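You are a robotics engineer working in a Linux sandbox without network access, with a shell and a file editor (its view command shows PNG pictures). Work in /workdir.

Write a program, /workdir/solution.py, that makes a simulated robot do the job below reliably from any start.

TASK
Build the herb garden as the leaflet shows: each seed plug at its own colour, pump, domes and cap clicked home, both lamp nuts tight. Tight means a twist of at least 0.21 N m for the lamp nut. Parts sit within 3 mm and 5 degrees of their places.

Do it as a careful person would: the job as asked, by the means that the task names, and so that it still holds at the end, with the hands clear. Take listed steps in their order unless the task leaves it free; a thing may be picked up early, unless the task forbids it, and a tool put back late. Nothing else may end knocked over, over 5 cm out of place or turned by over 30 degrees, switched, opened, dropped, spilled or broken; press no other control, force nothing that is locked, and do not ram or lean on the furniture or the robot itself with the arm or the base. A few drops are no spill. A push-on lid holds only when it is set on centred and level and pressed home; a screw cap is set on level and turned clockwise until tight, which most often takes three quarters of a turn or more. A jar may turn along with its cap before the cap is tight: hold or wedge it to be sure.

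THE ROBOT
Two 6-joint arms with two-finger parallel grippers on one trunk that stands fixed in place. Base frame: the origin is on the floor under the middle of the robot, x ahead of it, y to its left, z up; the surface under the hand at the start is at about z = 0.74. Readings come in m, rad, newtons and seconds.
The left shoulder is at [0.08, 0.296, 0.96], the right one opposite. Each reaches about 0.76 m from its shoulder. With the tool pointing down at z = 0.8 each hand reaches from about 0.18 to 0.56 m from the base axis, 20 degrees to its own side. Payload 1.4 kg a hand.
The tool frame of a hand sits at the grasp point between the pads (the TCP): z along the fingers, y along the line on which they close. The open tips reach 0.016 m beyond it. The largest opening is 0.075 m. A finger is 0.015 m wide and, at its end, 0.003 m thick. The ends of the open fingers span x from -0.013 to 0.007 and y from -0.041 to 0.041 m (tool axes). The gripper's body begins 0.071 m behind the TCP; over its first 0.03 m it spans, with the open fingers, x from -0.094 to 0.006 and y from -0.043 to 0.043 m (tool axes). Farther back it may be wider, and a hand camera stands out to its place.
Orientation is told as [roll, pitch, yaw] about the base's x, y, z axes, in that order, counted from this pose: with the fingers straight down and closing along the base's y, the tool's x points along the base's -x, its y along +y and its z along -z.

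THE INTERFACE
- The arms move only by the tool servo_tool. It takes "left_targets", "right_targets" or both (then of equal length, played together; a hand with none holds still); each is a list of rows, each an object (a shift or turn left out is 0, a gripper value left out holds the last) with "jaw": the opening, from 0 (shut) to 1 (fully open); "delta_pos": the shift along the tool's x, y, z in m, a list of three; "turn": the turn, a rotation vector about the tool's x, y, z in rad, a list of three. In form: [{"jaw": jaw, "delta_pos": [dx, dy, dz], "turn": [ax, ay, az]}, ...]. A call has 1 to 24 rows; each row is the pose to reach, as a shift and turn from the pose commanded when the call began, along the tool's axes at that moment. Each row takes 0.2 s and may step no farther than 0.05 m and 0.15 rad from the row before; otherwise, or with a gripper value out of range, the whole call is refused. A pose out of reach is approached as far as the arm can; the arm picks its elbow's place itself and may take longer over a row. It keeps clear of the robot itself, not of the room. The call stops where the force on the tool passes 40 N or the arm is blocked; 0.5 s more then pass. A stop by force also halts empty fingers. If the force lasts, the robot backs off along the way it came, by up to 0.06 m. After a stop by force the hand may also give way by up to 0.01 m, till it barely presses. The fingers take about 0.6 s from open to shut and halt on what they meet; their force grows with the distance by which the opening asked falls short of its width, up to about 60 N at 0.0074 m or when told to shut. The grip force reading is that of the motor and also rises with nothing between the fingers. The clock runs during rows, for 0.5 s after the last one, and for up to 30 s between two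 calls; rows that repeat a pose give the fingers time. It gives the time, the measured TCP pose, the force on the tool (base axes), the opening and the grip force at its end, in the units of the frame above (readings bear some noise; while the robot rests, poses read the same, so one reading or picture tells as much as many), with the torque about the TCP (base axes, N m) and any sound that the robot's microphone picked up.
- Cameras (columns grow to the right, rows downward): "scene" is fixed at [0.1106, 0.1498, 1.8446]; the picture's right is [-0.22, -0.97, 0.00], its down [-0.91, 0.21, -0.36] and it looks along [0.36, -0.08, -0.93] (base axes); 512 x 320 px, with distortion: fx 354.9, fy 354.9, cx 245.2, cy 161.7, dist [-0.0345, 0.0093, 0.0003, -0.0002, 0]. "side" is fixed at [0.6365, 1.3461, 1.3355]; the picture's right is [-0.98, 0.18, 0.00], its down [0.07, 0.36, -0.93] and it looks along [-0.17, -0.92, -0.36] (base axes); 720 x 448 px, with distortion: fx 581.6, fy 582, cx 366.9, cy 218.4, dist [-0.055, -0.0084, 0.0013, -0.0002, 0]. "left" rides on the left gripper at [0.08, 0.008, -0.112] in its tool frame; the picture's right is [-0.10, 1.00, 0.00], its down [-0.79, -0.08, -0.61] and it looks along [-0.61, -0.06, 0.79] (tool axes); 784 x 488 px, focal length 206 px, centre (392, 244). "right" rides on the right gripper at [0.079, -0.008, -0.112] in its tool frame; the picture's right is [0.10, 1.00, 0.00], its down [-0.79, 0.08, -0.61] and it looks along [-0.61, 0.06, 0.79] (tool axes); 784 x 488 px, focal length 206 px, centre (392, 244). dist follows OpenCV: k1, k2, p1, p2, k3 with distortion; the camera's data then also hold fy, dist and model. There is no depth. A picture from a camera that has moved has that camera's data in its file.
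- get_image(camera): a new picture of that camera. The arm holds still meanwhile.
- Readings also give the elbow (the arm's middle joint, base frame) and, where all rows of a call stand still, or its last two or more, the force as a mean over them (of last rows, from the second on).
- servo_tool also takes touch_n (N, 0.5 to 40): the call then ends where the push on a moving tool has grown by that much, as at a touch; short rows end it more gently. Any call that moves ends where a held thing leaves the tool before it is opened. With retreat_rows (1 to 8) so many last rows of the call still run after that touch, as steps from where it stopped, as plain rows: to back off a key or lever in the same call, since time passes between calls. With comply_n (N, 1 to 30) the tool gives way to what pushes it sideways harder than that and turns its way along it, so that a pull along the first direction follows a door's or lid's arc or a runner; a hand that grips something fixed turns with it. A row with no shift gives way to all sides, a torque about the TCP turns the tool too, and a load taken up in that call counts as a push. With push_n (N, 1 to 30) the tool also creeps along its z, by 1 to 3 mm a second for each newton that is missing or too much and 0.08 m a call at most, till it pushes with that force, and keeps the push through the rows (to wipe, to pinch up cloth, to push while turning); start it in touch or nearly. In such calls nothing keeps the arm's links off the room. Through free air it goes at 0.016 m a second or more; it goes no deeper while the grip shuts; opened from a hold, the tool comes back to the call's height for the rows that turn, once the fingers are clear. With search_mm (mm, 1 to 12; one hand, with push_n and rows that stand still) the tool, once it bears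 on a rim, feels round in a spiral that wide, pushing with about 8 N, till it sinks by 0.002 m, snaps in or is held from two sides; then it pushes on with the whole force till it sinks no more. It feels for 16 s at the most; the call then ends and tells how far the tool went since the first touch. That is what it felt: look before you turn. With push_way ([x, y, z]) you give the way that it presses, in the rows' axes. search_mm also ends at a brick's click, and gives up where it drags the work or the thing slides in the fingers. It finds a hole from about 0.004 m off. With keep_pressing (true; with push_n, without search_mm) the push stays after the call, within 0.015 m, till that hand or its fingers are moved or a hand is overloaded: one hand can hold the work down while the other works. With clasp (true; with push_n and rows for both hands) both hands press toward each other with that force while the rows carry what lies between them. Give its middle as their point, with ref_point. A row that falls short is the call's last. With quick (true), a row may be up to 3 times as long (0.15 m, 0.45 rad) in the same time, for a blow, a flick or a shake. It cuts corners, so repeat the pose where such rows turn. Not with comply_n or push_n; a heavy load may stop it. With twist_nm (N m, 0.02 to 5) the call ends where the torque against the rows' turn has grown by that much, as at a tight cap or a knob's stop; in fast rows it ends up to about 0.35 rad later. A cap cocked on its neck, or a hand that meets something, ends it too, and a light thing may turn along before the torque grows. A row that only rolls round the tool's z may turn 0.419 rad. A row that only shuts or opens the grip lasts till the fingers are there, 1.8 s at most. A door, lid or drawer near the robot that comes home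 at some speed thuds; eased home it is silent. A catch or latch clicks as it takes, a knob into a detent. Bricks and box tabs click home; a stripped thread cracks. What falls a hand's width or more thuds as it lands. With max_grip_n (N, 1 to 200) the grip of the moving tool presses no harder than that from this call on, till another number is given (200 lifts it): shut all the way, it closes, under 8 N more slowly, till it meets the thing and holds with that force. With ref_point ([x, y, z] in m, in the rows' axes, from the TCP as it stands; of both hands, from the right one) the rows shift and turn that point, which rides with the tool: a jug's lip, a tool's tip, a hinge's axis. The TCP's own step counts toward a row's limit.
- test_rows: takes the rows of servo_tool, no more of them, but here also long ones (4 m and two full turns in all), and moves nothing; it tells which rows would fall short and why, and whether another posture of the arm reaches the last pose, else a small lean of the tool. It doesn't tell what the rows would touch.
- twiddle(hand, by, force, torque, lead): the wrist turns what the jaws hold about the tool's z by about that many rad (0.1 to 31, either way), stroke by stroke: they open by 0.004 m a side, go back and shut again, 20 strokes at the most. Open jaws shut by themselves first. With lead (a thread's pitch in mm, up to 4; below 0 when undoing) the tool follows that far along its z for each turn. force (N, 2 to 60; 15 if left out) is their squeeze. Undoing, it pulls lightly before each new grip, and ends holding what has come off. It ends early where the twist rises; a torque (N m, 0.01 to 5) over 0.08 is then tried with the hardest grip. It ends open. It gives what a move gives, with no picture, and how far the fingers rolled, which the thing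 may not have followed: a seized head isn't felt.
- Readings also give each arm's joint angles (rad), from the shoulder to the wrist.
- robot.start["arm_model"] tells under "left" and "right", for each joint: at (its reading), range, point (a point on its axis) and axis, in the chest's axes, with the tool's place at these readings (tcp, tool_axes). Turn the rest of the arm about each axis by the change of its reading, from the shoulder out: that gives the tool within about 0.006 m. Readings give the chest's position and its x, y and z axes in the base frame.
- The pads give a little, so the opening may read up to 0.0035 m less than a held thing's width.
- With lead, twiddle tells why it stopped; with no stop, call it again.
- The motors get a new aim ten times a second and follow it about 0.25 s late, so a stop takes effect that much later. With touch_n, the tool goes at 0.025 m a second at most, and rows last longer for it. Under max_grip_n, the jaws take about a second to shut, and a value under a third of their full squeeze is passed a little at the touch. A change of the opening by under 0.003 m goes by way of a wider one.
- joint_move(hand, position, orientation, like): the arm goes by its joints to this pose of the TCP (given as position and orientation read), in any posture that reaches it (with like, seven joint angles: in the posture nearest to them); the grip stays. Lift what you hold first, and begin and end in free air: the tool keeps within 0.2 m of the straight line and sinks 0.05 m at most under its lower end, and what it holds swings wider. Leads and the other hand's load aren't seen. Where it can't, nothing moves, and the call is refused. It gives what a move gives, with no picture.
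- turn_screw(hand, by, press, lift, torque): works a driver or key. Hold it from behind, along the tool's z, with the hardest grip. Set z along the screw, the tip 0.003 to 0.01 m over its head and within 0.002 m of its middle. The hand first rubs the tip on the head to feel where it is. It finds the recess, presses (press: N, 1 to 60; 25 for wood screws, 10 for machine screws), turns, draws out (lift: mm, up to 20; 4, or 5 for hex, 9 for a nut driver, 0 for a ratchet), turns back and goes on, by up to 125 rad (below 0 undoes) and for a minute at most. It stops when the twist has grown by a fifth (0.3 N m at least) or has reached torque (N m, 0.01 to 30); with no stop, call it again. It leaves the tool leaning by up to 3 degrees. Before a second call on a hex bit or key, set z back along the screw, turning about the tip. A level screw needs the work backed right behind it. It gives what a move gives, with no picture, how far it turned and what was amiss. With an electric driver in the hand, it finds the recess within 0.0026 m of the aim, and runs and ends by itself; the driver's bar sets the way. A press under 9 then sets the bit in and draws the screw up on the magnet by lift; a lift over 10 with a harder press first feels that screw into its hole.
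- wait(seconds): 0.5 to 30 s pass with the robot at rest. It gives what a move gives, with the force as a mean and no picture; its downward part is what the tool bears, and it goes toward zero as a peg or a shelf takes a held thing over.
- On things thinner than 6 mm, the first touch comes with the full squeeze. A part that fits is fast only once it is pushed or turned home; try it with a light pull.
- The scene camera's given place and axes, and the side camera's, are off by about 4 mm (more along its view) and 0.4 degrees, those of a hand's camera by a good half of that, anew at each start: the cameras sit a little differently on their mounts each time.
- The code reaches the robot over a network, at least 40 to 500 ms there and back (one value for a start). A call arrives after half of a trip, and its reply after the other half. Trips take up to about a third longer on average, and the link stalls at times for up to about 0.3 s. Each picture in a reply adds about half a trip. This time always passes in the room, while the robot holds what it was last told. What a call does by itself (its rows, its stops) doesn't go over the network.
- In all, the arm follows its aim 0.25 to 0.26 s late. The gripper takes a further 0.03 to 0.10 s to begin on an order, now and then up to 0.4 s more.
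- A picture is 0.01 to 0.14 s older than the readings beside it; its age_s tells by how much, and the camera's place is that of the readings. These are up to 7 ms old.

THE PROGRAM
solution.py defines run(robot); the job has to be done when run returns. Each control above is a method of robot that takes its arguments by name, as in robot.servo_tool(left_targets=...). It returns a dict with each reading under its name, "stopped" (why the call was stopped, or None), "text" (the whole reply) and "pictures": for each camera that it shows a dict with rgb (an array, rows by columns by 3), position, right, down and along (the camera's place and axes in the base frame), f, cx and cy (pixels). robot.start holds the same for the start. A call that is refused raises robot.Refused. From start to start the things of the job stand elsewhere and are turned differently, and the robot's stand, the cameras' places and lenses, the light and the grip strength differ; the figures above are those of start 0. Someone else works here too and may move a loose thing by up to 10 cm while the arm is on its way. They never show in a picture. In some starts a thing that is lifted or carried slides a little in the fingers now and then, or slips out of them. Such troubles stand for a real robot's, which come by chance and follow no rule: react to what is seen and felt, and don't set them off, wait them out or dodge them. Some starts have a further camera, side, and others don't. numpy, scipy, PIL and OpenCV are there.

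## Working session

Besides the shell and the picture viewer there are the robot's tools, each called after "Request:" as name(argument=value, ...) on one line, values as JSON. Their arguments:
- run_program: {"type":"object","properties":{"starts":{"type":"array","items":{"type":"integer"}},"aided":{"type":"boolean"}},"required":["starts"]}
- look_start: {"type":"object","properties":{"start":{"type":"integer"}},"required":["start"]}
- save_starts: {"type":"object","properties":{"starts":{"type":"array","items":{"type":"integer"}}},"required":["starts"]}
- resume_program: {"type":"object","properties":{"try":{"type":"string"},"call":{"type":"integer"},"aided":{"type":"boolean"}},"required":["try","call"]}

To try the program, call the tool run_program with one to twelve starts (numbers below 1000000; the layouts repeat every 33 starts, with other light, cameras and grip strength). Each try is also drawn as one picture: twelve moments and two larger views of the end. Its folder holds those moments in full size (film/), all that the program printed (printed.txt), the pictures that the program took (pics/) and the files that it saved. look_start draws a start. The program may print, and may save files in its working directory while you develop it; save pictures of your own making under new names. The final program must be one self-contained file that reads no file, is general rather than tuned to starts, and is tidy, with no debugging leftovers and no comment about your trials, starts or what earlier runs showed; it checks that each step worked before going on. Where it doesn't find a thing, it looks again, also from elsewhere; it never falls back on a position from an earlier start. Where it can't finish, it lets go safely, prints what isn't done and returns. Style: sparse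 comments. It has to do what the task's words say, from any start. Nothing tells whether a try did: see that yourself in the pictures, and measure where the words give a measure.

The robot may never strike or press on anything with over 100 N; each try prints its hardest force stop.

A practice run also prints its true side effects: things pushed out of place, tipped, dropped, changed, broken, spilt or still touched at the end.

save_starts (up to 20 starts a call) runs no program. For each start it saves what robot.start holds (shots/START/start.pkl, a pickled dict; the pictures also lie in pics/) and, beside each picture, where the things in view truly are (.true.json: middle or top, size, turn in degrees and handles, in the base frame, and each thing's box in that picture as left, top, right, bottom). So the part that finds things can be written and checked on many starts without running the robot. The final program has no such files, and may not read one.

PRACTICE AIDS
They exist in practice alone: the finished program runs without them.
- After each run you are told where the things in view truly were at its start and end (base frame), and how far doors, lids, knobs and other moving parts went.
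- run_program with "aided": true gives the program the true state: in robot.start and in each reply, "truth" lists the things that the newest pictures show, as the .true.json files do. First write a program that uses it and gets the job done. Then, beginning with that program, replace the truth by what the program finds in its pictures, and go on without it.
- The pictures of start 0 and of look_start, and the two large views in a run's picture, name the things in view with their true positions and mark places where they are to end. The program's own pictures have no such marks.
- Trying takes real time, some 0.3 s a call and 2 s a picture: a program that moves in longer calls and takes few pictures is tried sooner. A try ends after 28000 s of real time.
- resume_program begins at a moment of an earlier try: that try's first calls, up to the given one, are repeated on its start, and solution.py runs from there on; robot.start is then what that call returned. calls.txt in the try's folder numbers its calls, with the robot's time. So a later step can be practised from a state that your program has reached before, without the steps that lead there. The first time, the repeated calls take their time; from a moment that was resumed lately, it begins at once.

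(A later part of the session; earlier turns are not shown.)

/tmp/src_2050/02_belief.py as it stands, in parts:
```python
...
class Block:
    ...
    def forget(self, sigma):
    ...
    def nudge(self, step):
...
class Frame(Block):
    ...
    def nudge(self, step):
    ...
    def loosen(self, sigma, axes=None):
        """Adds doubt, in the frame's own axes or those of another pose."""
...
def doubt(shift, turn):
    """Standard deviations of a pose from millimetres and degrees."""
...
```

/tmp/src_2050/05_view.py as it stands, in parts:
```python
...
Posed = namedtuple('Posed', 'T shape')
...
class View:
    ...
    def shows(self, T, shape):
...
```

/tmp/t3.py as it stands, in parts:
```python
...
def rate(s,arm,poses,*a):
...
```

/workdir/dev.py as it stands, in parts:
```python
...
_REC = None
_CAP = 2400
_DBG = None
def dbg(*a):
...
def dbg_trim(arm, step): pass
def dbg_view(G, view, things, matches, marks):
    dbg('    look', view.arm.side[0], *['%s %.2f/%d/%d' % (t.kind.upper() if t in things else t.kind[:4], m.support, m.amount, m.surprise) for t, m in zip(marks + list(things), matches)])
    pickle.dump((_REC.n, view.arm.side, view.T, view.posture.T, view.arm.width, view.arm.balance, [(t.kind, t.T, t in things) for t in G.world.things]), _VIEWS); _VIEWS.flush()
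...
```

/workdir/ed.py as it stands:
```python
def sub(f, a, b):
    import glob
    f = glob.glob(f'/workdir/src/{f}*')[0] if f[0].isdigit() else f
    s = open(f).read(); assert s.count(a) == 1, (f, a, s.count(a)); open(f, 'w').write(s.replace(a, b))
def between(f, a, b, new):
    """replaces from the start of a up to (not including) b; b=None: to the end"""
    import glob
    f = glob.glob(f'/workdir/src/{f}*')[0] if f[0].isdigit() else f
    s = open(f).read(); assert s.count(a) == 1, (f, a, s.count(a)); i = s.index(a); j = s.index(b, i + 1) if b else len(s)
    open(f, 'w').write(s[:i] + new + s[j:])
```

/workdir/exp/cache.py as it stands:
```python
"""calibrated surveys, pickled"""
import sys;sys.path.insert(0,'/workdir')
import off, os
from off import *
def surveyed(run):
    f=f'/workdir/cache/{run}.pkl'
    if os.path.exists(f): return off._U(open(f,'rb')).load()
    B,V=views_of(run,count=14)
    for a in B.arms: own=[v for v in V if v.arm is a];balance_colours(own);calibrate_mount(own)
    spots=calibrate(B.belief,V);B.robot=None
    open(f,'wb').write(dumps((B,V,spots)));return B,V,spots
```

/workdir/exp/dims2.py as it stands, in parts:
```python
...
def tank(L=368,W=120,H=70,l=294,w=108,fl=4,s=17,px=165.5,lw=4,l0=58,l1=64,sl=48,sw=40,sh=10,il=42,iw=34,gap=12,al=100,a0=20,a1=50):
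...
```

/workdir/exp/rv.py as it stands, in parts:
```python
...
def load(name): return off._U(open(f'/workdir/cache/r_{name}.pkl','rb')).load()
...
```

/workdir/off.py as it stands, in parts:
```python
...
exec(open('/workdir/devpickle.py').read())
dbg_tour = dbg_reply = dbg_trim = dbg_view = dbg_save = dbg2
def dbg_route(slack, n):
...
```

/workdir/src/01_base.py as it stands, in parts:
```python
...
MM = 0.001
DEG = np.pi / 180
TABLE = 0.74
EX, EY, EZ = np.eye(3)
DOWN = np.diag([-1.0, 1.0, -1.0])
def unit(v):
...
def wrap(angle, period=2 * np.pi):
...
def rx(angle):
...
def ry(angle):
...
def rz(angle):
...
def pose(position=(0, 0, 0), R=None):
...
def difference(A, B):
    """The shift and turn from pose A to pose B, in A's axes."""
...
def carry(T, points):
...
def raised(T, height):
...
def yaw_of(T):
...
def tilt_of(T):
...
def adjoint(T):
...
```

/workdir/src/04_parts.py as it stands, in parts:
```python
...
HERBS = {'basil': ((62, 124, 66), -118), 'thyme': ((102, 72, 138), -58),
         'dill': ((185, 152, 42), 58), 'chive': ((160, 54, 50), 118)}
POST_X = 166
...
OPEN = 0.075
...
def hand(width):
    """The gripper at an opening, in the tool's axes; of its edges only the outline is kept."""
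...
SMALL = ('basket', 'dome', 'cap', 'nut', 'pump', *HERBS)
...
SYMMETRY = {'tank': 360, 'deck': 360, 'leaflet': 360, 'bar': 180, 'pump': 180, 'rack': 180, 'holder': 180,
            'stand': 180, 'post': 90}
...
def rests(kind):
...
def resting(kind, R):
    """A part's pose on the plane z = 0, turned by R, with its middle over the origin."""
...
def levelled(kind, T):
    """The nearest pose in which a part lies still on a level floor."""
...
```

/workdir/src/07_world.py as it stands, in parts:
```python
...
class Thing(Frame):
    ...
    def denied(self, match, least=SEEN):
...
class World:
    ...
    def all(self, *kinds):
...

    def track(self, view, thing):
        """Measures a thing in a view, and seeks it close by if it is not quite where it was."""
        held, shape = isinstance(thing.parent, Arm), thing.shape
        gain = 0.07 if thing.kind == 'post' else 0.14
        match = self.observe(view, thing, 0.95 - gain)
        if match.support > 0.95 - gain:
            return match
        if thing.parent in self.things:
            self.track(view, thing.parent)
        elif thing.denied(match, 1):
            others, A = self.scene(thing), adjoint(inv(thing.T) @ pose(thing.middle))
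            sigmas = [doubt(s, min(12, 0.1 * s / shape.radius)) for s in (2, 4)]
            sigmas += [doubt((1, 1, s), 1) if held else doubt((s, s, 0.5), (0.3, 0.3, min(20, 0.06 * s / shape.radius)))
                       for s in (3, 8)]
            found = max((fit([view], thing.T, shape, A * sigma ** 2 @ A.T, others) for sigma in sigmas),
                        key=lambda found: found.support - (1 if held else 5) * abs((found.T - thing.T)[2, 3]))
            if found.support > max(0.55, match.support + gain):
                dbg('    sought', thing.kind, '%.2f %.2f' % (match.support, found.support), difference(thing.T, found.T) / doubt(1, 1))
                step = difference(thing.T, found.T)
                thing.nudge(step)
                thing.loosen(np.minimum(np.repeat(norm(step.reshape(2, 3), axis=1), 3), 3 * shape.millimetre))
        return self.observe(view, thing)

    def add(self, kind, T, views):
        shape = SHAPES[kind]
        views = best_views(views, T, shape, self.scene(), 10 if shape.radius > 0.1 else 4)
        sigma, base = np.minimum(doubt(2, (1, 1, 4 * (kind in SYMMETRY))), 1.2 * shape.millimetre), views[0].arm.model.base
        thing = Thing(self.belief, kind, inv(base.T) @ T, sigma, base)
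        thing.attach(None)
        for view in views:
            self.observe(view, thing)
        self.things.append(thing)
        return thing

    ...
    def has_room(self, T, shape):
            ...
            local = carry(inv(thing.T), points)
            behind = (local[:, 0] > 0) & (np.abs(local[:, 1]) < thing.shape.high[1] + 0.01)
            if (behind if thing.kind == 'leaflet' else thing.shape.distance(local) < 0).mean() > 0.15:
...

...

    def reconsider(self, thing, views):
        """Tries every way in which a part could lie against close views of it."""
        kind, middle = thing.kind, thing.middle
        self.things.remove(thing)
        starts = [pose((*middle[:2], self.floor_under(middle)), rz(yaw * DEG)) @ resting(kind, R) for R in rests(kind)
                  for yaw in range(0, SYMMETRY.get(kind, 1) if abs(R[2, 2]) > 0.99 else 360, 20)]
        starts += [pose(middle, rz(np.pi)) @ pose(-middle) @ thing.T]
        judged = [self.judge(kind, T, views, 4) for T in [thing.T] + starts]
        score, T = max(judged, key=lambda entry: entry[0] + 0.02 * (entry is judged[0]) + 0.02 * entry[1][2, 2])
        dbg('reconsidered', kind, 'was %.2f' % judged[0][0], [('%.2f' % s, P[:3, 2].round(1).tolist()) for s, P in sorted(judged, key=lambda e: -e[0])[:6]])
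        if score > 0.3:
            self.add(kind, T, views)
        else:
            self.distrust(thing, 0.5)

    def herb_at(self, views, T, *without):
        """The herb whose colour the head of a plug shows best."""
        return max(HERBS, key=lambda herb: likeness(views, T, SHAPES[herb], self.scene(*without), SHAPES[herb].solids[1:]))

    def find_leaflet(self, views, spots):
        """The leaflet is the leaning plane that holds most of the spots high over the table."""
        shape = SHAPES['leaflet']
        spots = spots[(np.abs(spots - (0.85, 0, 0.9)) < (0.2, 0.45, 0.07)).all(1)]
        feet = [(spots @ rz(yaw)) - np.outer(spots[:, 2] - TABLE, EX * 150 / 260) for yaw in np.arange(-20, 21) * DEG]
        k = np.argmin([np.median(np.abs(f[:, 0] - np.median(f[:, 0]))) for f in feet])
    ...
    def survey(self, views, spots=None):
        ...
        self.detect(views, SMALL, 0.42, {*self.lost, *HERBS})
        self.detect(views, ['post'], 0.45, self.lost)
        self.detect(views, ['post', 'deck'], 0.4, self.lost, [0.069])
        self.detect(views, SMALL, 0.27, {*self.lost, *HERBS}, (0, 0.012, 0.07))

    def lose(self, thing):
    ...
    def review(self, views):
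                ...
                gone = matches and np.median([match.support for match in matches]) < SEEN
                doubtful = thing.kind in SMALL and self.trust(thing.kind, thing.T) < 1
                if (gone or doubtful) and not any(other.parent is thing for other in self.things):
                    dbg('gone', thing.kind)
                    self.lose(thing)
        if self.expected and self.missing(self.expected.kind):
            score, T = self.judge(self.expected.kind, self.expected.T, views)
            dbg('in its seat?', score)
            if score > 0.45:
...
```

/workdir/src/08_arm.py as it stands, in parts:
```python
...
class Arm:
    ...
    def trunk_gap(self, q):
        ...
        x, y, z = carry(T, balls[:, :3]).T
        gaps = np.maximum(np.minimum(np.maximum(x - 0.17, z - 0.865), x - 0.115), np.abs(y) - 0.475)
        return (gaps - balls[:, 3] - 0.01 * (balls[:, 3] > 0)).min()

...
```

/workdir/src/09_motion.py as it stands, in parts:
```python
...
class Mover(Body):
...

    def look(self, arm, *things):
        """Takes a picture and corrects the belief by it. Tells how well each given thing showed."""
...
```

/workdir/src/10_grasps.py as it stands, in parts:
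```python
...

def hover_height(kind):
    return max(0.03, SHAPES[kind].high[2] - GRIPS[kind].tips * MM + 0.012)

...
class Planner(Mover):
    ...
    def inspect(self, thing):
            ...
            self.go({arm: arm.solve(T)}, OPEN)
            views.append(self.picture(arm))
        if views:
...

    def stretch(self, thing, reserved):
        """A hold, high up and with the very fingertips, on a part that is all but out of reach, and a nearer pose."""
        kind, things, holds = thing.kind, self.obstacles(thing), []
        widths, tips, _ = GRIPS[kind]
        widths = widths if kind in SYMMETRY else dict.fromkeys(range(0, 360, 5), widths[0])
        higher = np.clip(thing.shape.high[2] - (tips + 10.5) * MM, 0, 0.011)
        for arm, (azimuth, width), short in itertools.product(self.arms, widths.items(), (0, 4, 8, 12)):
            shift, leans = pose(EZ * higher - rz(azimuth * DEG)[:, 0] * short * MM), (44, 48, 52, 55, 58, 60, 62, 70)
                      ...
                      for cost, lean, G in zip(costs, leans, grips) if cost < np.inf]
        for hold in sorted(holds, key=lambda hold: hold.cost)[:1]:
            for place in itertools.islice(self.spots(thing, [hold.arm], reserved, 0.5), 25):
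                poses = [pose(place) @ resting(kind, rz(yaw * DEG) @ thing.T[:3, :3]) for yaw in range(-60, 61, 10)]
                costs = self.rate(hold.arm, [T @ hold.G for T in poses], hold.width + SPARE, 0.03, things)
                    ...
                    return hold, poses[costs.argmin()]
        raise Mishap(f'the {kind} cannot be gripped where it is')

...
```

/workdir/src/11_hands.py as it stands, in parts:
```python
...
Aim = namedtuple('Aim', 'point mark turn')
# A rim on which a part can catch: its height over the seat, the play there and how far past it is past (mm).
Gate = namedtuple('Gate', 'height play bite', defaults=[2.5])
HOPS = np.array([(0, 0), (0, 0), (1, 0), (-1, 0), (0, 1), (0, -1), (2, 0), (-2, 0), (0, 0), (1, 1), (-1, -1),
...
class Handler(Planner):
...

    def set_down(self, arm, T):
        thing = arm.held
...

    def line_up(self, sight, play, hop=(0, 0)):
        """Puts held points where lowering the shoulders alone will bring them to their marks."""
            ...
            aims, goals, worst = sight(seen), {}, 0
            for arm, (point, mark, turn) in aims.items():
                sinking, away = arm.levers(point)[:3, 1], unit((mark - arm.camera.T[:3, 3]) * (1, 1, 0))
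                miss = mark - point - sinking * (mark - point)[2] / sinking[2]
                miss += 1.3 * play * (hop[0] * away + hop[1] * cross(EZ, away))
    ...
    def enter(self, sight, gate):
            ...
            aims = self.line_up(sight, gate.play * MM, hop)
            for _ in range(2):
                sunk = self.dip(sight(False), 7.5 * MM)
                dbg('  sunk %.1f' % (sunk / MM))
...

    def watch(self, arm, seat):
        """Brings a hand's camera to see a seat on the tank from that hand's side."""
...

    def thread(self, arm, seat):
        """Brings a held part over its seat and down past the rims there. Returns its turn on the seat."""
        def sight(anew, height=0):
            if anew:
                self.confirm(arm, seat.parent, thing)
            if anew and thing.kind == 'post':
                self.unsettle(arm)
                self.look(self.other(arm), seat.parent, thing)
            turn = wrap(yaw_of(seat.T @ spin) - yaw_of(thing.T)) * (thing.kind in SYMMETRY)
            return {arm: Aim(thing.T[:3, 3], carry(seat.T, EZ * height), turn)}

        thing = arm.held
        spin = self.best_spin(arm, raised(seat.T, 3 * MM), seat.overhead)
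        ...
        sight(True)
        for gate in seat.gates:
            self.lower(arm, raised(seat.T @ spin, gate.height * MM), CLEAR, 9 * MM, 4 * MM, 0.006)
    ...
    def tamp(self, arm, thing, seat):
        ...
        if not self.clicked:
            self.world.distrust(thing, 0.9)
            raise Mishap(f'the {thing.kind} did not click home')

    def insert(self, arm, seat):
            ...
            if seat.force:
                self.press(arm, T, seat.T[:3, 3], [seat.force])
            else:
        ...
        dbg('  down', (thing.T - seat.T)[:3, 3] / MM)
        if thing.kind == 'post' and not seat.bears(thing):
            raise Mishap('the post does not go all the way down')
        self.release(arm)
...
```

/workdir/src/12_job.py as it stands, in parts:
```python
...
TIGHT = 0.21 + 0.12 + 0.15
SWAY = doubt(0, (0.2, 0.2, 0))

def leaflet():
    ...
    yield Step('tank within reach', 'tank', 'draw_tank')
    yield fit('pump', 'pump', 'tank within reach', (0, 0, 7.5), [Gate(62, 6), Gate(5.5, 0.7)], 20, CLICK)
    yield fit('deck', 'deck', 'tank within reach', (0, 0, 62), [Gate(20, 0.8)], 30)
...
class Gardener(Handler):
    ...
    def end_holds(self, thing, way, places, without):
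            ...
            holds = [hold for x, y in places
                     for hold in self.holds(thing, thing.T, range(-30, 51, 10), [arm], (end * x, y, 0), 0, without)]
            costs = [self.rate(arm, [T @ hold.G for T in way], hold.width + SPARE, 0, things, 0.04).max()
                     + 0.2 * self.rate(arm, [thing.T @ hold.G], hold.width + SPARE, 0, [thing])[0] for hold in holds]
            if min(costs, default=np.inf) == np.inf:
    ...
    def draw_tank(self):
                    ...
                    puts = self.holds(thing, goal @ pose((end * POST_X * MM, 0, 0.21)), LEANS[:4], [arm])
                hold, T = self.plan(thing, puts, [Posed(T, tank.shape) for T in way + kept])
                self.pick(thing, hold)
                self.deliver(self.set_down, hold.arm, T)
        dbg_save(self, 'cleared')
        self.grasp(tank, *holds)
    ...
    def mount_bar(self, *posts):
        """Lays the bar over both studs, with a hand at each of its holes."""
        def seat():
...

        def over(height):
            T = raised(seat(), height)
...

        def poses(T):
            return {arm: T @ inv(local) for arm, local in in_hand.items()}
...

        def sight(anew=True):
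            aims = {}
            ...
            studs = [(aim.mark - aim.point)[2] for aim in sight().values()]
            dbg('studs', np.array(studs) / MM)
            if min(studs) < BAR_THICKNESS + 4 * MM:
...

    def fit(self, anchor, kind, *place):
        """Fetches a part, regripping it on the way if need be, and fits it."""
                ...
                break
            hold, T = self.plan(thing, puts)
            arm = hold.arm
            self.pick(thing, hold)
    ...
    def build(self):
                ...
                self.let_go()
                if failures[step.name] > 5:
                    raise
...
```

```bash
cd /workdir; cp -r src /tmp/src_034; cat > /tmp/e.py <<'E'
from ed import *
between('07','    def track(self','    def add(self','''    def track(self, view, thing):
        """Measures a thing in a view, and seeks it close by if it is not quite where it was."""
        gain = 0.07 if thing.kind == 'post' else 0.14
        match = self.observe(view, thing, 0.95 - gain)
        if match.support > 0.95 - gain:
            return match
        if thing.parent in self.things:
            self.track(view, thing.parent)
        elif thing.denied(match, 1):
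            self.seek(view, thing, max(0.55, match.support + gain))
        return self.observe(view, thing)

    def seek(self, view, thing, least):
        """Shifts a thing, as it can have slid on the table or between the pads, to where a view shows it."""
        held, shape = isinstance(thing.parent, Arm), thing.shape
        others, axes, free = self.scene(thing), pose(thing.middle), 1
        if hanging := held and thing.kind == 'post':
            x, y, _ = thing.parent.T[:3, 1]
            axes, free = pose(thing.parent.T[:3, 3], rz(np.arctan2(-x, y))), np.array([0.6, 0.06, 1, 0.1, 1.3, 0.1])
        sigmas = [doubt(s, min(12, 0.1 * s / shape.radius)) for s in (2, 4)]
        sigmas += [doubt((1, 1, s), 1) if held else doubt((s, s, 0.5), (0.3, 0.3, min(20, 0.06 * s / shape.radius)))
                   for s in (3, 8)]
        A = adjoint(inv(thing.T) @ axes) * free
        found = max((fit([view], thing.T, shape, A * sigma ** 2 @ A.T, others) for sigma in sigmas),
                    key=lambda found: found.support - (1 if held else 12) * abs((found.T - thing.T)[2, 3]))
        if found.support > least:
            dbg('    sought', thing.kind, '%.2f %.2f' % (least, found.support), difference(thing.T, found.T) / doubt(1, 1))
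            step = difference(thing.T, found.T)
            thing.nudge(step)
            sigma = np.minimum(np.repeat(norm(step.reshape(2, 3), axis=1), 3), 3 * shape.millimetre)
            thing.loosen(sigma * free, axes if hanging else None)

''')
sub('07',"behind = (local[:, 0] > 0) &","behind = (local[:, 0] > -0.015) &")
between('07','    def reconsider(self','    def herb_at(self','''    def reconsider(self, thing, views):
        """Tries every way in which a part could lie against close views of it."""
        def merit(entry):
            score, T = entry
            sunk = floor - carry(T, thing.shape.corners)[:, 2].min()
            return score - 30 * max(0, sunk - 3 * MM) + 0.02 * (entry is judged[0]) + 0.03 * T[2, 2]

        kind, middle = thing.kind, thing.middle
        self.things.remove(thing)
        floor = self.floor_under(middle)
        starts = [pose((*middle[:2], floor), rz(yaw * DEG)) @ resting(kind, R) for R in rests(kind)
                  for yaw in range(0, SYMMETRY.get(kind, 1) if abs(R[2, 2]) > 0.99 else 360, 20)]
        starts += [pose(middle, rz(np.pi)) @ pose(-middle) @ thing.T]
        judged = [self.judge(kind, T, views, 4) for T in [thing.T] + starts]
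        for _ in range(2):
            judged += [self.judge(kind, T, views, 10) for score, T in sorted(judged, key=merit)[-3:] if score < 0.55]
        score, T = max(judged, key=merit)
        dbg('reconsidered', kind, 'was %.2f' % judged[0][0], [('%.2f' % s, P[:3, 2].round(1).tolist()) for s, P in sorted(judged, key=merit)[:-7:-1]])
        if score > (0.5 if kind == 'post' else 0.28):
            self.add(kind, T, views)
        else:
            self.distrust(thing, 0.5)

''')
sub('07',"""        self.detect(views, ['post'], 0.45, self.lost)
        self.detect(views, ['post', 'deck'], 0.4, self.lost, [0.069])
        self.detect(views, SMALL, 0.27, {*self.lost, *HERBS}, (0, 0.012, 0.07))
""","""        self.detect(views, ['post'], 0.5, self.lost)
        self.detect(views, ['deck'], 0.4, heights=[0.069])
        self.detect(views, SMALL, 0.27, {*self.lost, *HERBS}, (0, 0.012, 0.07))
        self.detect(views, [kind for kind in ('post', *SMALL) if kind in self.lost], 0.17, self.lost, (0, 0.012, 0.07))
""")
sub('07',"""                doubtful = thing.kind in SMALL and self.trust(thing.kind, thing.T) < 1
""","""                doubtful = thing.shape.radius < 0.1 and self.trust(thing.kind, thing.T) < 1
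""")
sub('07',"""                    self.lose(thing)
        if self.expected""","""                    self.lose(thing)
                elif thing.shape.radius > 0.1 and thing.T[2, 3] < TABLE + 0.01:
                    self.ground(thing, TABLE)
        if self.expected""")
sub('08',"x - 0.17, z","x - 0.175, z")
between('09','    def look(self',None,'''    def glance(self, arm, *without):
        """Takes a picture and corrects the belief by the nearest things in it."""
        view, world = self.picture(arm), self.world
        eye = view.T[:3, 3]
        marks = [t for t in self.obstacles(*without) if t.kind != 'leaflet' and view.shows(t.T, t.shape)]
        for mark in sorted(marks, key=lambda t: norm(t.middle - eye) - t.shape.radius)[:4]:
            match = world.observe(view, mark)
            dbg_mark(mark, match)
            world.changed |= mark.kind in SMALL and not mark.parent and match.amount > 30 and 0 < match.support < 0.3
        return view

    def look(self, arm, *things):
        """Tells how well each thing shows in a new picture."""
        view = self.glance(arm, *things)
        matches = [self.world.track(view, thing) for thing in things]
        dbg_view(self, view, things, matches)
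        return matches
''')
sub('10',"views.append(self.picture(arm))","views.append(self.glance(arm, thing))")
between('10','    def stretch(self','        for hold in sorted(holds, key','''    def stretch(self, thing, reserved):
        """A makeshift hold on a part that is all but out of reach or hemmed in, and a handier pose for it."""
        kind, things, holds = thing.kind, self.obstacles(thing), []
        for arm, (flaw, width, grips) in itertools.product(self.arms, makeshifts(thing)):
            costs = self.rate(arm, [thing.T @ G for G in grips], width + SPARE, hover_height(kind), things, 0.002)
            holds += [Hold(cost + flaw, arm, None, None, width, G) for cost, G in zip(costs, grips) if cost < np.inf]
''')
sub('10',"resting(kind, rz(yaw * DEG) @ thing.T[:3, :3]) for yaw in range(-60, 61, 10)]","resting(kind, rz(yaw * DEG) @ R) for yaw in range(-60, 61, 10)]")
sub('10',"        for hold in sorted(holds, key=lambda hold: hold.cost)[:1]:","        R = levelled(kind, thing.T)[:3, :3]\n        for hold in sorted(holds, key=lambda hold: hold.cost)[:1]:")
sub('10',"""        raise Mishap(f'the {kind} cannot be gripped where it is')""","""        self.world.distrust(thing, 0.9)
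        raise Mishap(f'the {kind} cannot be gripped where it is')""")
sub('10',"def hover_height(kind):",'''def makeshifts(thing):
    """Poorer grips, each with its flaw and width: high up with the very fingertips, or on the ends of a lying part."""
    kind, shape, T = thing.kind, thing.shape, thing.T
    widths, tips, _ = GRIPS[kind]
    if tilt_of(T) < 0.5:
        widths = widths if kind in SYMMETRY else dict.fromkeys(range(0, 360, 5), widths[0])
        higher = np.clip(shape.high[2] - (tips + 10.5) * MM, 0, 0.011)
        for (azimuth, width), short in itertools.product(widths.items(), (0, 4, 8, 12)):
            shift = pose(EZ * higher - rz(azimuth * DEG)[:, 0] * short * MM)
            grips = [shift @ grasp_pose(kind, lean, azimuth) for lean in (10, 25, 44, 48, 52, 55, 58, 60, 62, 70)]
            yield 0.015 * short ** 2, width * MM, grips
        return
    yaw = np.arctan2(T[1, 2], T[0, 2]) if tilt_of(T) < 2.6 else yaw_of(T)
    for turn, rise, slide in itertools.product(range(0, 360, 90), (0, 3, 6), (0, -0.5, 0.5)):
        frame = pose(thing.middle + rise * MM * EZ + slide * shape.centre[2] * T[:3, 2], rz(yaw + turn * DEG))
        x, y, _ = carry(inv(frame) @ T, shape.points).T
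        y = y[np.abs(x) < np.abs(x).min() + 8 * MM]
        if np.ptp(y) < OPEN - SPARE and abs(y.min() + y.max()) < 4 * MM:
            grips = [inv(T) @ frame @ pose(R=ry(-lean * DEG) @ DOWN) @ pose(-PAD) for lean in LEANS]
            yield 0.5 * rise + abs(slide), np.ptp(y), grips


def hover_height(kind):''')
sub('11',"Gate = namedtuple('Gate', 'height play bite', defaults=[2.5])","Gate = namedtuple('Gate', 'height play bite depth', defaults=[2.5, 7.5])")
sub('11',"# A rim on which a part can catch: its height over the seat, the play there and how far past it is past (mm).","# A rim on which a part can catch: its height over the seat, the play there, how far is past it and how far to push (mm).")
between('11','    def set_down(self','    def line_up(self','''    def watch(self, arm, post):
        """Brings a hand's camera to see from the side how the post hangs in the other hand."""
        x, y, _ = post.parent.T[:3, 1] * -np.sign(post.parent.T[1, 1] * arm.sign)
        camera = pose(-0.3 * EX, rz(23 * DEG * arm.sign) @ ry(-45 * DEG) @ DOWN) @ pose(-arm.camera.local[:3, 3])
        for turn in (34, 27, 40, 15, 0, -15, -30, -45):
            T = pose((*post.T[:2, 3], TABLE + 0.23), rz(np.arctan2(y, x) + turn * DEG * arm.sign)) @ camera
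            if self.rate(arm, [T], 0.01, 0, self.obstacles(), 0.04)[0] < np.inf:
                dbg('  watch', turn)
                return self.follow({arm: self.route(arm, arm.solve(T), 0)}, 0.01)

    def regard(self, arm, *things):
        """Looks at things and at a held part; at a post also with the other hand."""
        self.confirm(arm, *things, arm.held)
        if arm.held.kind == 'post':
            self.unsettle(arm)
            self.look(self.other(arm), *things, arm.held)

    def convey(self, arm, T, *things):
        """Carries a held part to a pose and looks how it has borne the way."""
        self.go({arm: arm.solve(T @ inv(arm.held.local))})
        if arm.held.kind == 'post':
            self.watch(self.other(arm), arm.held)
        self.unsettle(arm)
        self.regard(arm, *things)

    def set_down(self, arm, T):
        thing = arm.held
        T = T @ self.best_spin(arm, raised(T, 3 * MM), 0.03)
        dbg('set down', thing.kind, T[:3, 3])
        self.convey(arm, raised(T, 0.025))
        self.lower(arm, T, 0, 6 * MM, 1.8 * MM)
        if thing.kind == 'post':
            self.regard(arm)
            dbg('  standing', difference(T, thing.T) / doubt(1, 1))
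            if tilt_of(inv(T) @ thing.T) > 3 * DEG > tilt_of(T):
                raise Mishap('the post would not stand')
        self.release(arm)
        self.confirm(arm, thing)
        self.world.ground(thing, carry(T, thing.shape.corners)[:, 2].min())

''')
sub('11',"""            for arm, (point, mark, turn) in aims.items():
                sinking, away = arm.levers(point)[:3, 1], unit((mark - arm.camera.T[:3, 3]) * (1, 1, 0))
""","""            away = next(unit((aim.mark - arm.camera.T[:3, 3]) * (1, 1, 0)) for arm, aim in aims.items())
            for arm, (point, mark, turn) in aims.items():
                sinking = arm.levers(point)[:3, 1]
""")
sub('11',"""            for _ in range(2):
                sunk = self.dip(sight(False), 7.5 * MM)""","""            for depth in (7.5, gate.depth):
                sunk = self.dip(sight(False), depth * MM)""")
between('11','    def watch(self, arm, seat)','        for gate in seat.gates','''    def thread(self, arm, seat):
        """Brings a held part over its seat and down past the rims there. Returns its turn on the seat."""
        def sight(anew, height):
            if anew:
                self.regard(arm, seat.parent)
            turn = wrap(yaw_of(seat.T @ spin) - yaw_of(thing.T)) * (thing.kind in SYMMETRY)
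            return {arm: Aim(thing.T[:3, 3], carry(seat.T, EZ * height), turn)}

        thing = arm.held
        spin = self.best_spin(arm, raised(seat.T, 3 * MM), seat.overhead)
        self.convey(arm, raised(seat.T @ spin, seat.overhead), seat.parent)
''')
sub('11',"self.press(arm, T, seat.T[:3, 3], [seat.force])","self.press(arm, T, seat.T[:3, 3], [seat.force] + [24] * (seat.force == CLICK))")
sub('11',"""        if thing.kind == 'post' and not seat.bears(thing):
            raise Mishap('the post does not go all the way down')""","""        if seat.force and not self.clicked and not seat.bears(thing, (1.5 if seat.force == CLICK else 3.2) * MM):
            raise Mishap(f'the {thing.kind} does not go all the way down')""")
sub('12',"Gate(5.5, 0.7)]","Gate(5.5, 0.7, 2.5, 11)]")
between('12',"        def over(height):","        def poses(T):",'''        def over(height, slope=0.0):
            T = raised(seat(), height)
            return pose(T[:3, 3], rx(slope) @ ry(-tilt * (0.3 + 0.7 * height / 0.04)) @ T[:3, :3])

''')
between('12',"        def sight(anew=True):","            dbg('studs'",'''        def sight(arm, anew=True):
            post = max(posts, key=lambda post: arm.sign * post.T[1, 3])
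            bar.parent, bar.local = arm, in_hand[arm]
            if anew:
                bar.forget(0)
                bar.loosen(doubt((1.5, 0.4, 1.5), (1, 1.5, 1)), arm.T)
                post.loosen(SWAY)
                self.confirm(arm, post, bar)
                in_hand[arm] = bar.local
            hole, stud = carry(bar.T, EX * self.ends(bar.T)[arm] * POST_X * MM), carry(post.T, EZ * post.shape.high[2])
            other, sloping = self.other(arm), poses(over(0.04, SLOPE))
            apart = (other.T - arm.T)[:3, 3]
            meant = np.r_[apart[:2], (sloping[other] - sloping[arm])[2, 3]]
            return {arm: Aim(hole, stud, 0), other: Aim(hole + apart, stud + meant, 0)}

        bar = self.world.the('bar')
        self.world.ground(bar, self.world.floor_under(bar.middle, bar))
        origin, yaw = bar.T, yaw_of(bar.T)
        for spans, tilt in itertools.product([(0.155, 0.17), (0.11, 0.13)], np.array([0, 3, 6, 9, 13]) * DEG):
            before = raised(between(origin, over(0.04), 0.3), 0.7 * (over(0.04) - origin)[2, 3])
            way = [between(A, B, share) for A, B in ((origin, before), (before, over(0.04)))
                   for share in np.linspace(0.1, 1, 10)]
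            places = list(itertools.product(spans, [0] + [-0.008, -0.004, 0.004, 0.008] * int(origin[0, 3] < 0.29)))
            holds = self.end_holds(bar, way + [over(0.04, SLOPE), over(0)], places, self.world.all('tank', 'deck'))
            if holds:
                break
        else:
            raise Mishap('the bar cannot be lifted over the posts')
        dbg('tilt', tilt / DEG, [hold.G[:2, 3] for hold in holds])
        self.grasp(bar, *holds)
        in_hand = {hold.arm: inv(pose(-hold.G[1, 3] * EY) @ hold.G) for hold in holds}
        self.left.held = self.right.held = bar
        try:
            for part in (way[:2], way[2:10], way[10:]):
                bring(part)
                for arm in self.arms:
                    sight(arm)
            self.approach(poses(over(0.04, SLOPE)), 5 * MM, 3 * MM)
            for arm in (self.right, self.left):
                self.enter(functools.partial(sight, arm), Gate(25, 1.1))
            self.glide(poses(over(-MM)), 0.004)
            studs = [(aim.mark - aim.point)[2] for aim in (sight(arm)[arm] for arm in self.arms)]
''')
sub('12','"""Lays the bar over both studs, with a hand at each of its holes."""','"""Lays the bar over one stud and then the other, with a hand at each of its holes."""')
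sub('12',"SWAY = doubt","SLOPE = 2.7 * DEG\nSWAY = doubt")
sub('12',"self.rate(arm, [thing.T @ hold.G], hold.width + SPARE, 0, [thing])","self.rate(arm, [thing.T @ hold.G], hold.width + 0.026, 0, [thing])")
sub('12',"range(-30, 51, 10)","range(-40, 51, 10)")
sub('12',"""                hold, T = self.plan(thing, puts, [Posed(T, tank.shape) for T in way + kept])
                self.pick(thing, hold)
                self.deliver(self.set_down, hold.arm, T)
""","""                self.park(thing, puts, [Posed(T, tank.shape) for T in way + kept])
""")
sub('12',"    def fit(self, anchor",'''    def park(self, thing, puts, reserved):
        """Moves a part clear of the reserved poses."""
        hold, T = self.plan(thing, puts, reserved)
        self.pick(thing, hold)
        self.deliver(self.set_down, hold.arm, T)

    def free(self, thing):
        """Moves the loose parts away that keep the hands from a part."""
        balls = shape_balls(thing.T, thing.shape)
        for other in sorted(self.world.all(*SMALL), key=lambda other: clearance(balls, [other], 0)):
            if other is not thing and not other.parent and clearance(balls, [other], 0) < 0.025:
                if not self.any_holds(thing, thing.T) and self.any_holds(other, other.T):
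                    self.park(other, [], [thing])

    def fit(self, anchor''')
sub('12',"""            hold, T = self.plan(thing, puts)
""","""            self.free(thing)
            hold, T = self.plan(thing, puts)
""")
sub('12',"failures[step.name] > 5","failures[step.name] > 8")
s=open('dev.py').read()
s=s.replace("def dbg_view(G, view, things, matches, marks):\n","_MARKS = []\ndef dbg_mark(mark, match): _MARKS.append((mark, match))\ndef dbg_view(G, view, things, matches):\n    marks, matches = [m[0] for m in _MARKS[-4:]], [m[1] for m in _MARKS[-4:]] + matches; _MARKS.clear()\n").replace('_CAP = 2400','_CAP = 2600')
open('dev.py','w').write(s)
s=open('off.py').read().replace("dbg_tour = dbg_reply","dbg_mark = dbg_tour = dbg_reply");open('off.py','w').write(s)
E
PYTHONPATH=. python /tmp/e.py; timeout 250 python exp/rv.py 034_start278_551 034_start264_786 034_start271_409 034_start281_672 034_start264_220 | grep -v "its seat" ; cat > /tmp/t6.py <<'E'
import sys;sys.path[:0]=['/workdir','/workdir/exp']
from rv import *
for a in sys.argv[1:]:
    G,thing,views=load(a);G.world.reconsider(thing,views)
E
timeout 100 python /tmp/t6.py 034_start264_71
```

```text
== 034_start278_551 14
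    sought bar 0.55 0.90 [ 1.2769 -1.9216 -1.8679 -2.0154 -0.3251  0.0174]
    sought bar 0.55 0.93 [-11.5283  -0.1739  -0.2638  -0.2276   2.1511  -0.2066]
gone post
found post [0.2692 0.0682 0.7459] 0.57 90
cpu 2.6
== 034_start264_786 14
gone post
found post [0.2719 0.3218 0.7465] 0.65 90
cpu 2.2
== 034_start271_409 14
found basket [ 0.5271 -0.1148  0.8187] 0.31 76
cpu 7.0
== 034_start281_672 14
    sought bar 0.55 0.91 [ 1.8306 -0.9006 -0.9704 -5.3263  1.1738 -0.4216]
    sought bar 0.55 0.86 [-0.5083 -0.814  -0.5209 -0.8977 -1.0833  0.1622]
found post [0.4935 0.3477 0.7479] 0.69 90
cpu 2.2
== 034_start264_220 14
gone pump
found pump [0.3671 0.2839 0.7592] 0.54 90
cpu 3.0
reconsidered pump was 0.31 [('0.31', [-0.0, 0.0, 1.0]), ('0.32', [-0.0, 0.0, 1.0]), ('0.32', [-0.0, 0.0, 1.0]), ('0.32', [-0.0, 0.0, 1.0]), ('0.32', [-0.0, 0.0, 1.0]), ('0.32', [-0.0, 0.0, 1.0])]
```

```bash
cd /workdir && wc -l src/* && cat dry.sh && cat exp/fake.py
```

```text
   174 src/01_base.py
   176 src/02_belief.py
   124 src/03_solids.py
   103 src/04_parts.py
   200 src/05_view.py
    89 src/06_calib.py
   367 src/07_world.py
   201 src/08_arm.py
   195 src/09_motion.py
   191 src/10_grasps.py
   347 src/11_hands.py
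   419 src/12_job.py
  2586 total
#!/bin/bash
cat ${1:-exp/layouts.txt} | xargs -P2 -n2 timeout 400 python exp/fake.py 2>&1 | sed -E 's/basket/bk/g; s/basil|thyme|dill|chive/pl/g; s/dome/do/g; s/0[0-9][0-9]_start//; s/ T-?[0-5]\b//g' > /tmp/fake.txt
grep -A1 -E "MISHAP|Error" /tmp/fake.txt | cut -c1-300
awk '/ sim /{n=0;t="";for(i=1;i<=NF;i++){if($i=="v")n++;if($i~/^T/)t=t" "$(i-1)$i;if($i~/:[lr](4[48]|5[258]|6[02])$/)t=t" "$i};printf "%s c%s v%d%s; ",$1,$5,n,t}' /tmp/fake.txt
"""dry run of the plans with a perfect robot and no pictures"""
import sys;sys.path[:0]=['/workdir','/workdir/exp']
import off
from off import *
from cache import surveyed
class Fake(Gardener):
    t=0
    def play(s,ways,width=None,**o):
        s.t+=0.9+0.2*max(map(len,ways.values()))
        for a,w in ways.items():
            a.q=a.aim=w[-1];a.posture=Posture(a.model,a.q,np.zeros(6),a.posture)
            if width is not None: a.width=width or s.want;a.squeeze=60
        return True
    def press(s,*a): super().press(*a);s.clicked=True
    def gap_under(s,a,n): return 0
    def stroke(s,n,g): off.dbg('swing',[len(x) for x in g.values()]);s.want=0.03;return dict.fromkeys(super().stroke(n,g),1)
    def grasp(s,t,*h): s.want=h[0].width;super().grasp(t,*h)
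    def look(s,arm,*things): s.t+=0.5;return [Match(t.T,1,100) for t in things]
    def survey(s): pass
    def resurvey(s,*a): s.world.changed=False;off.dbg('swing','RESURVEY')
    def picture(s,a): pass
    def let_go(s): raise
Arm.lead=lambda s,w:list(w);Arm.friction=lambda s,q,w:w*1e-9;Arm.pushing=lambda s,q,f,p:q
def fake(run):
    f=f'/workdir/cache/w{run}.pkl'
    if run>'027' and os.path.exists(f'/workdir/runs/{run}/state_survey.pkl'): G=load_state(run,'survey')
    else:
        if not os.path.exists(f):
            G,V,spots=surveyed(run);G.world=World(G.belief,V);G.world.survey(V,spots);open(f,'wb').write(dumps(G))
        G=off._U(open(f,'rb')).load()
    G.__class__=Fake;G.done={};G.world.changed=False;G.clicked=False
    G.world.lost,G.world.misgivings,G.world.expected=set(),[],None
    for a in G.arms: a.drag=np.array([a.FRICTION]*2);a.adrift=False
    return G
if os.environ.get('MODE')=='A':
    _st=list(leaflet());_k=[s.name for s in _st].index('post 1');off.leaflet=lambda:_st[:3]+_st[_k:]
    _sp=Planner.spots;Planner.spots=lambda s,t,*a:(p for p in _sp(s,t,*a) if t.kind=='deck' or p[2]<TABLE+0.01)
if __name__=='__main__':
  v='-v' in sys.argv
  for run in [a for a in sys.argv[1:] if a!='-v']:
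    log=[];off.dbg=lambda *a:(log.append(a),v and print(*a));off.fit=fit;G=fake(run);t0=time.process_time();off.fit=lambda v,T,*a:Match(raised(T,0.005),1)
    try: G.build()
    except Mishap as e:
        import traceback;print('MISHAP',e,[f'{f.name}:{f.lineno}' for f in traceback.extract_tb(e.__traceback__)][1:])
    print(run,'sim %.0f cpu %.0f'%(G.t,time.process_time()-t0),*[l[1][:2] for l in log if l[0]=='tank goal'],' '.join({'pick':lambda:f'{l[1]}:{l[2][0]}{l[4]}','set down':lambda:'v','swing':lambda:f's{l[1]}','end holds':lambda:str(l[1]),'tight route':lambda:'T%.0f'%(l[1]*1000)}.get(l[0])() for l in log if l[0] in('swing','end holds','pick','set down','tight route')))
```

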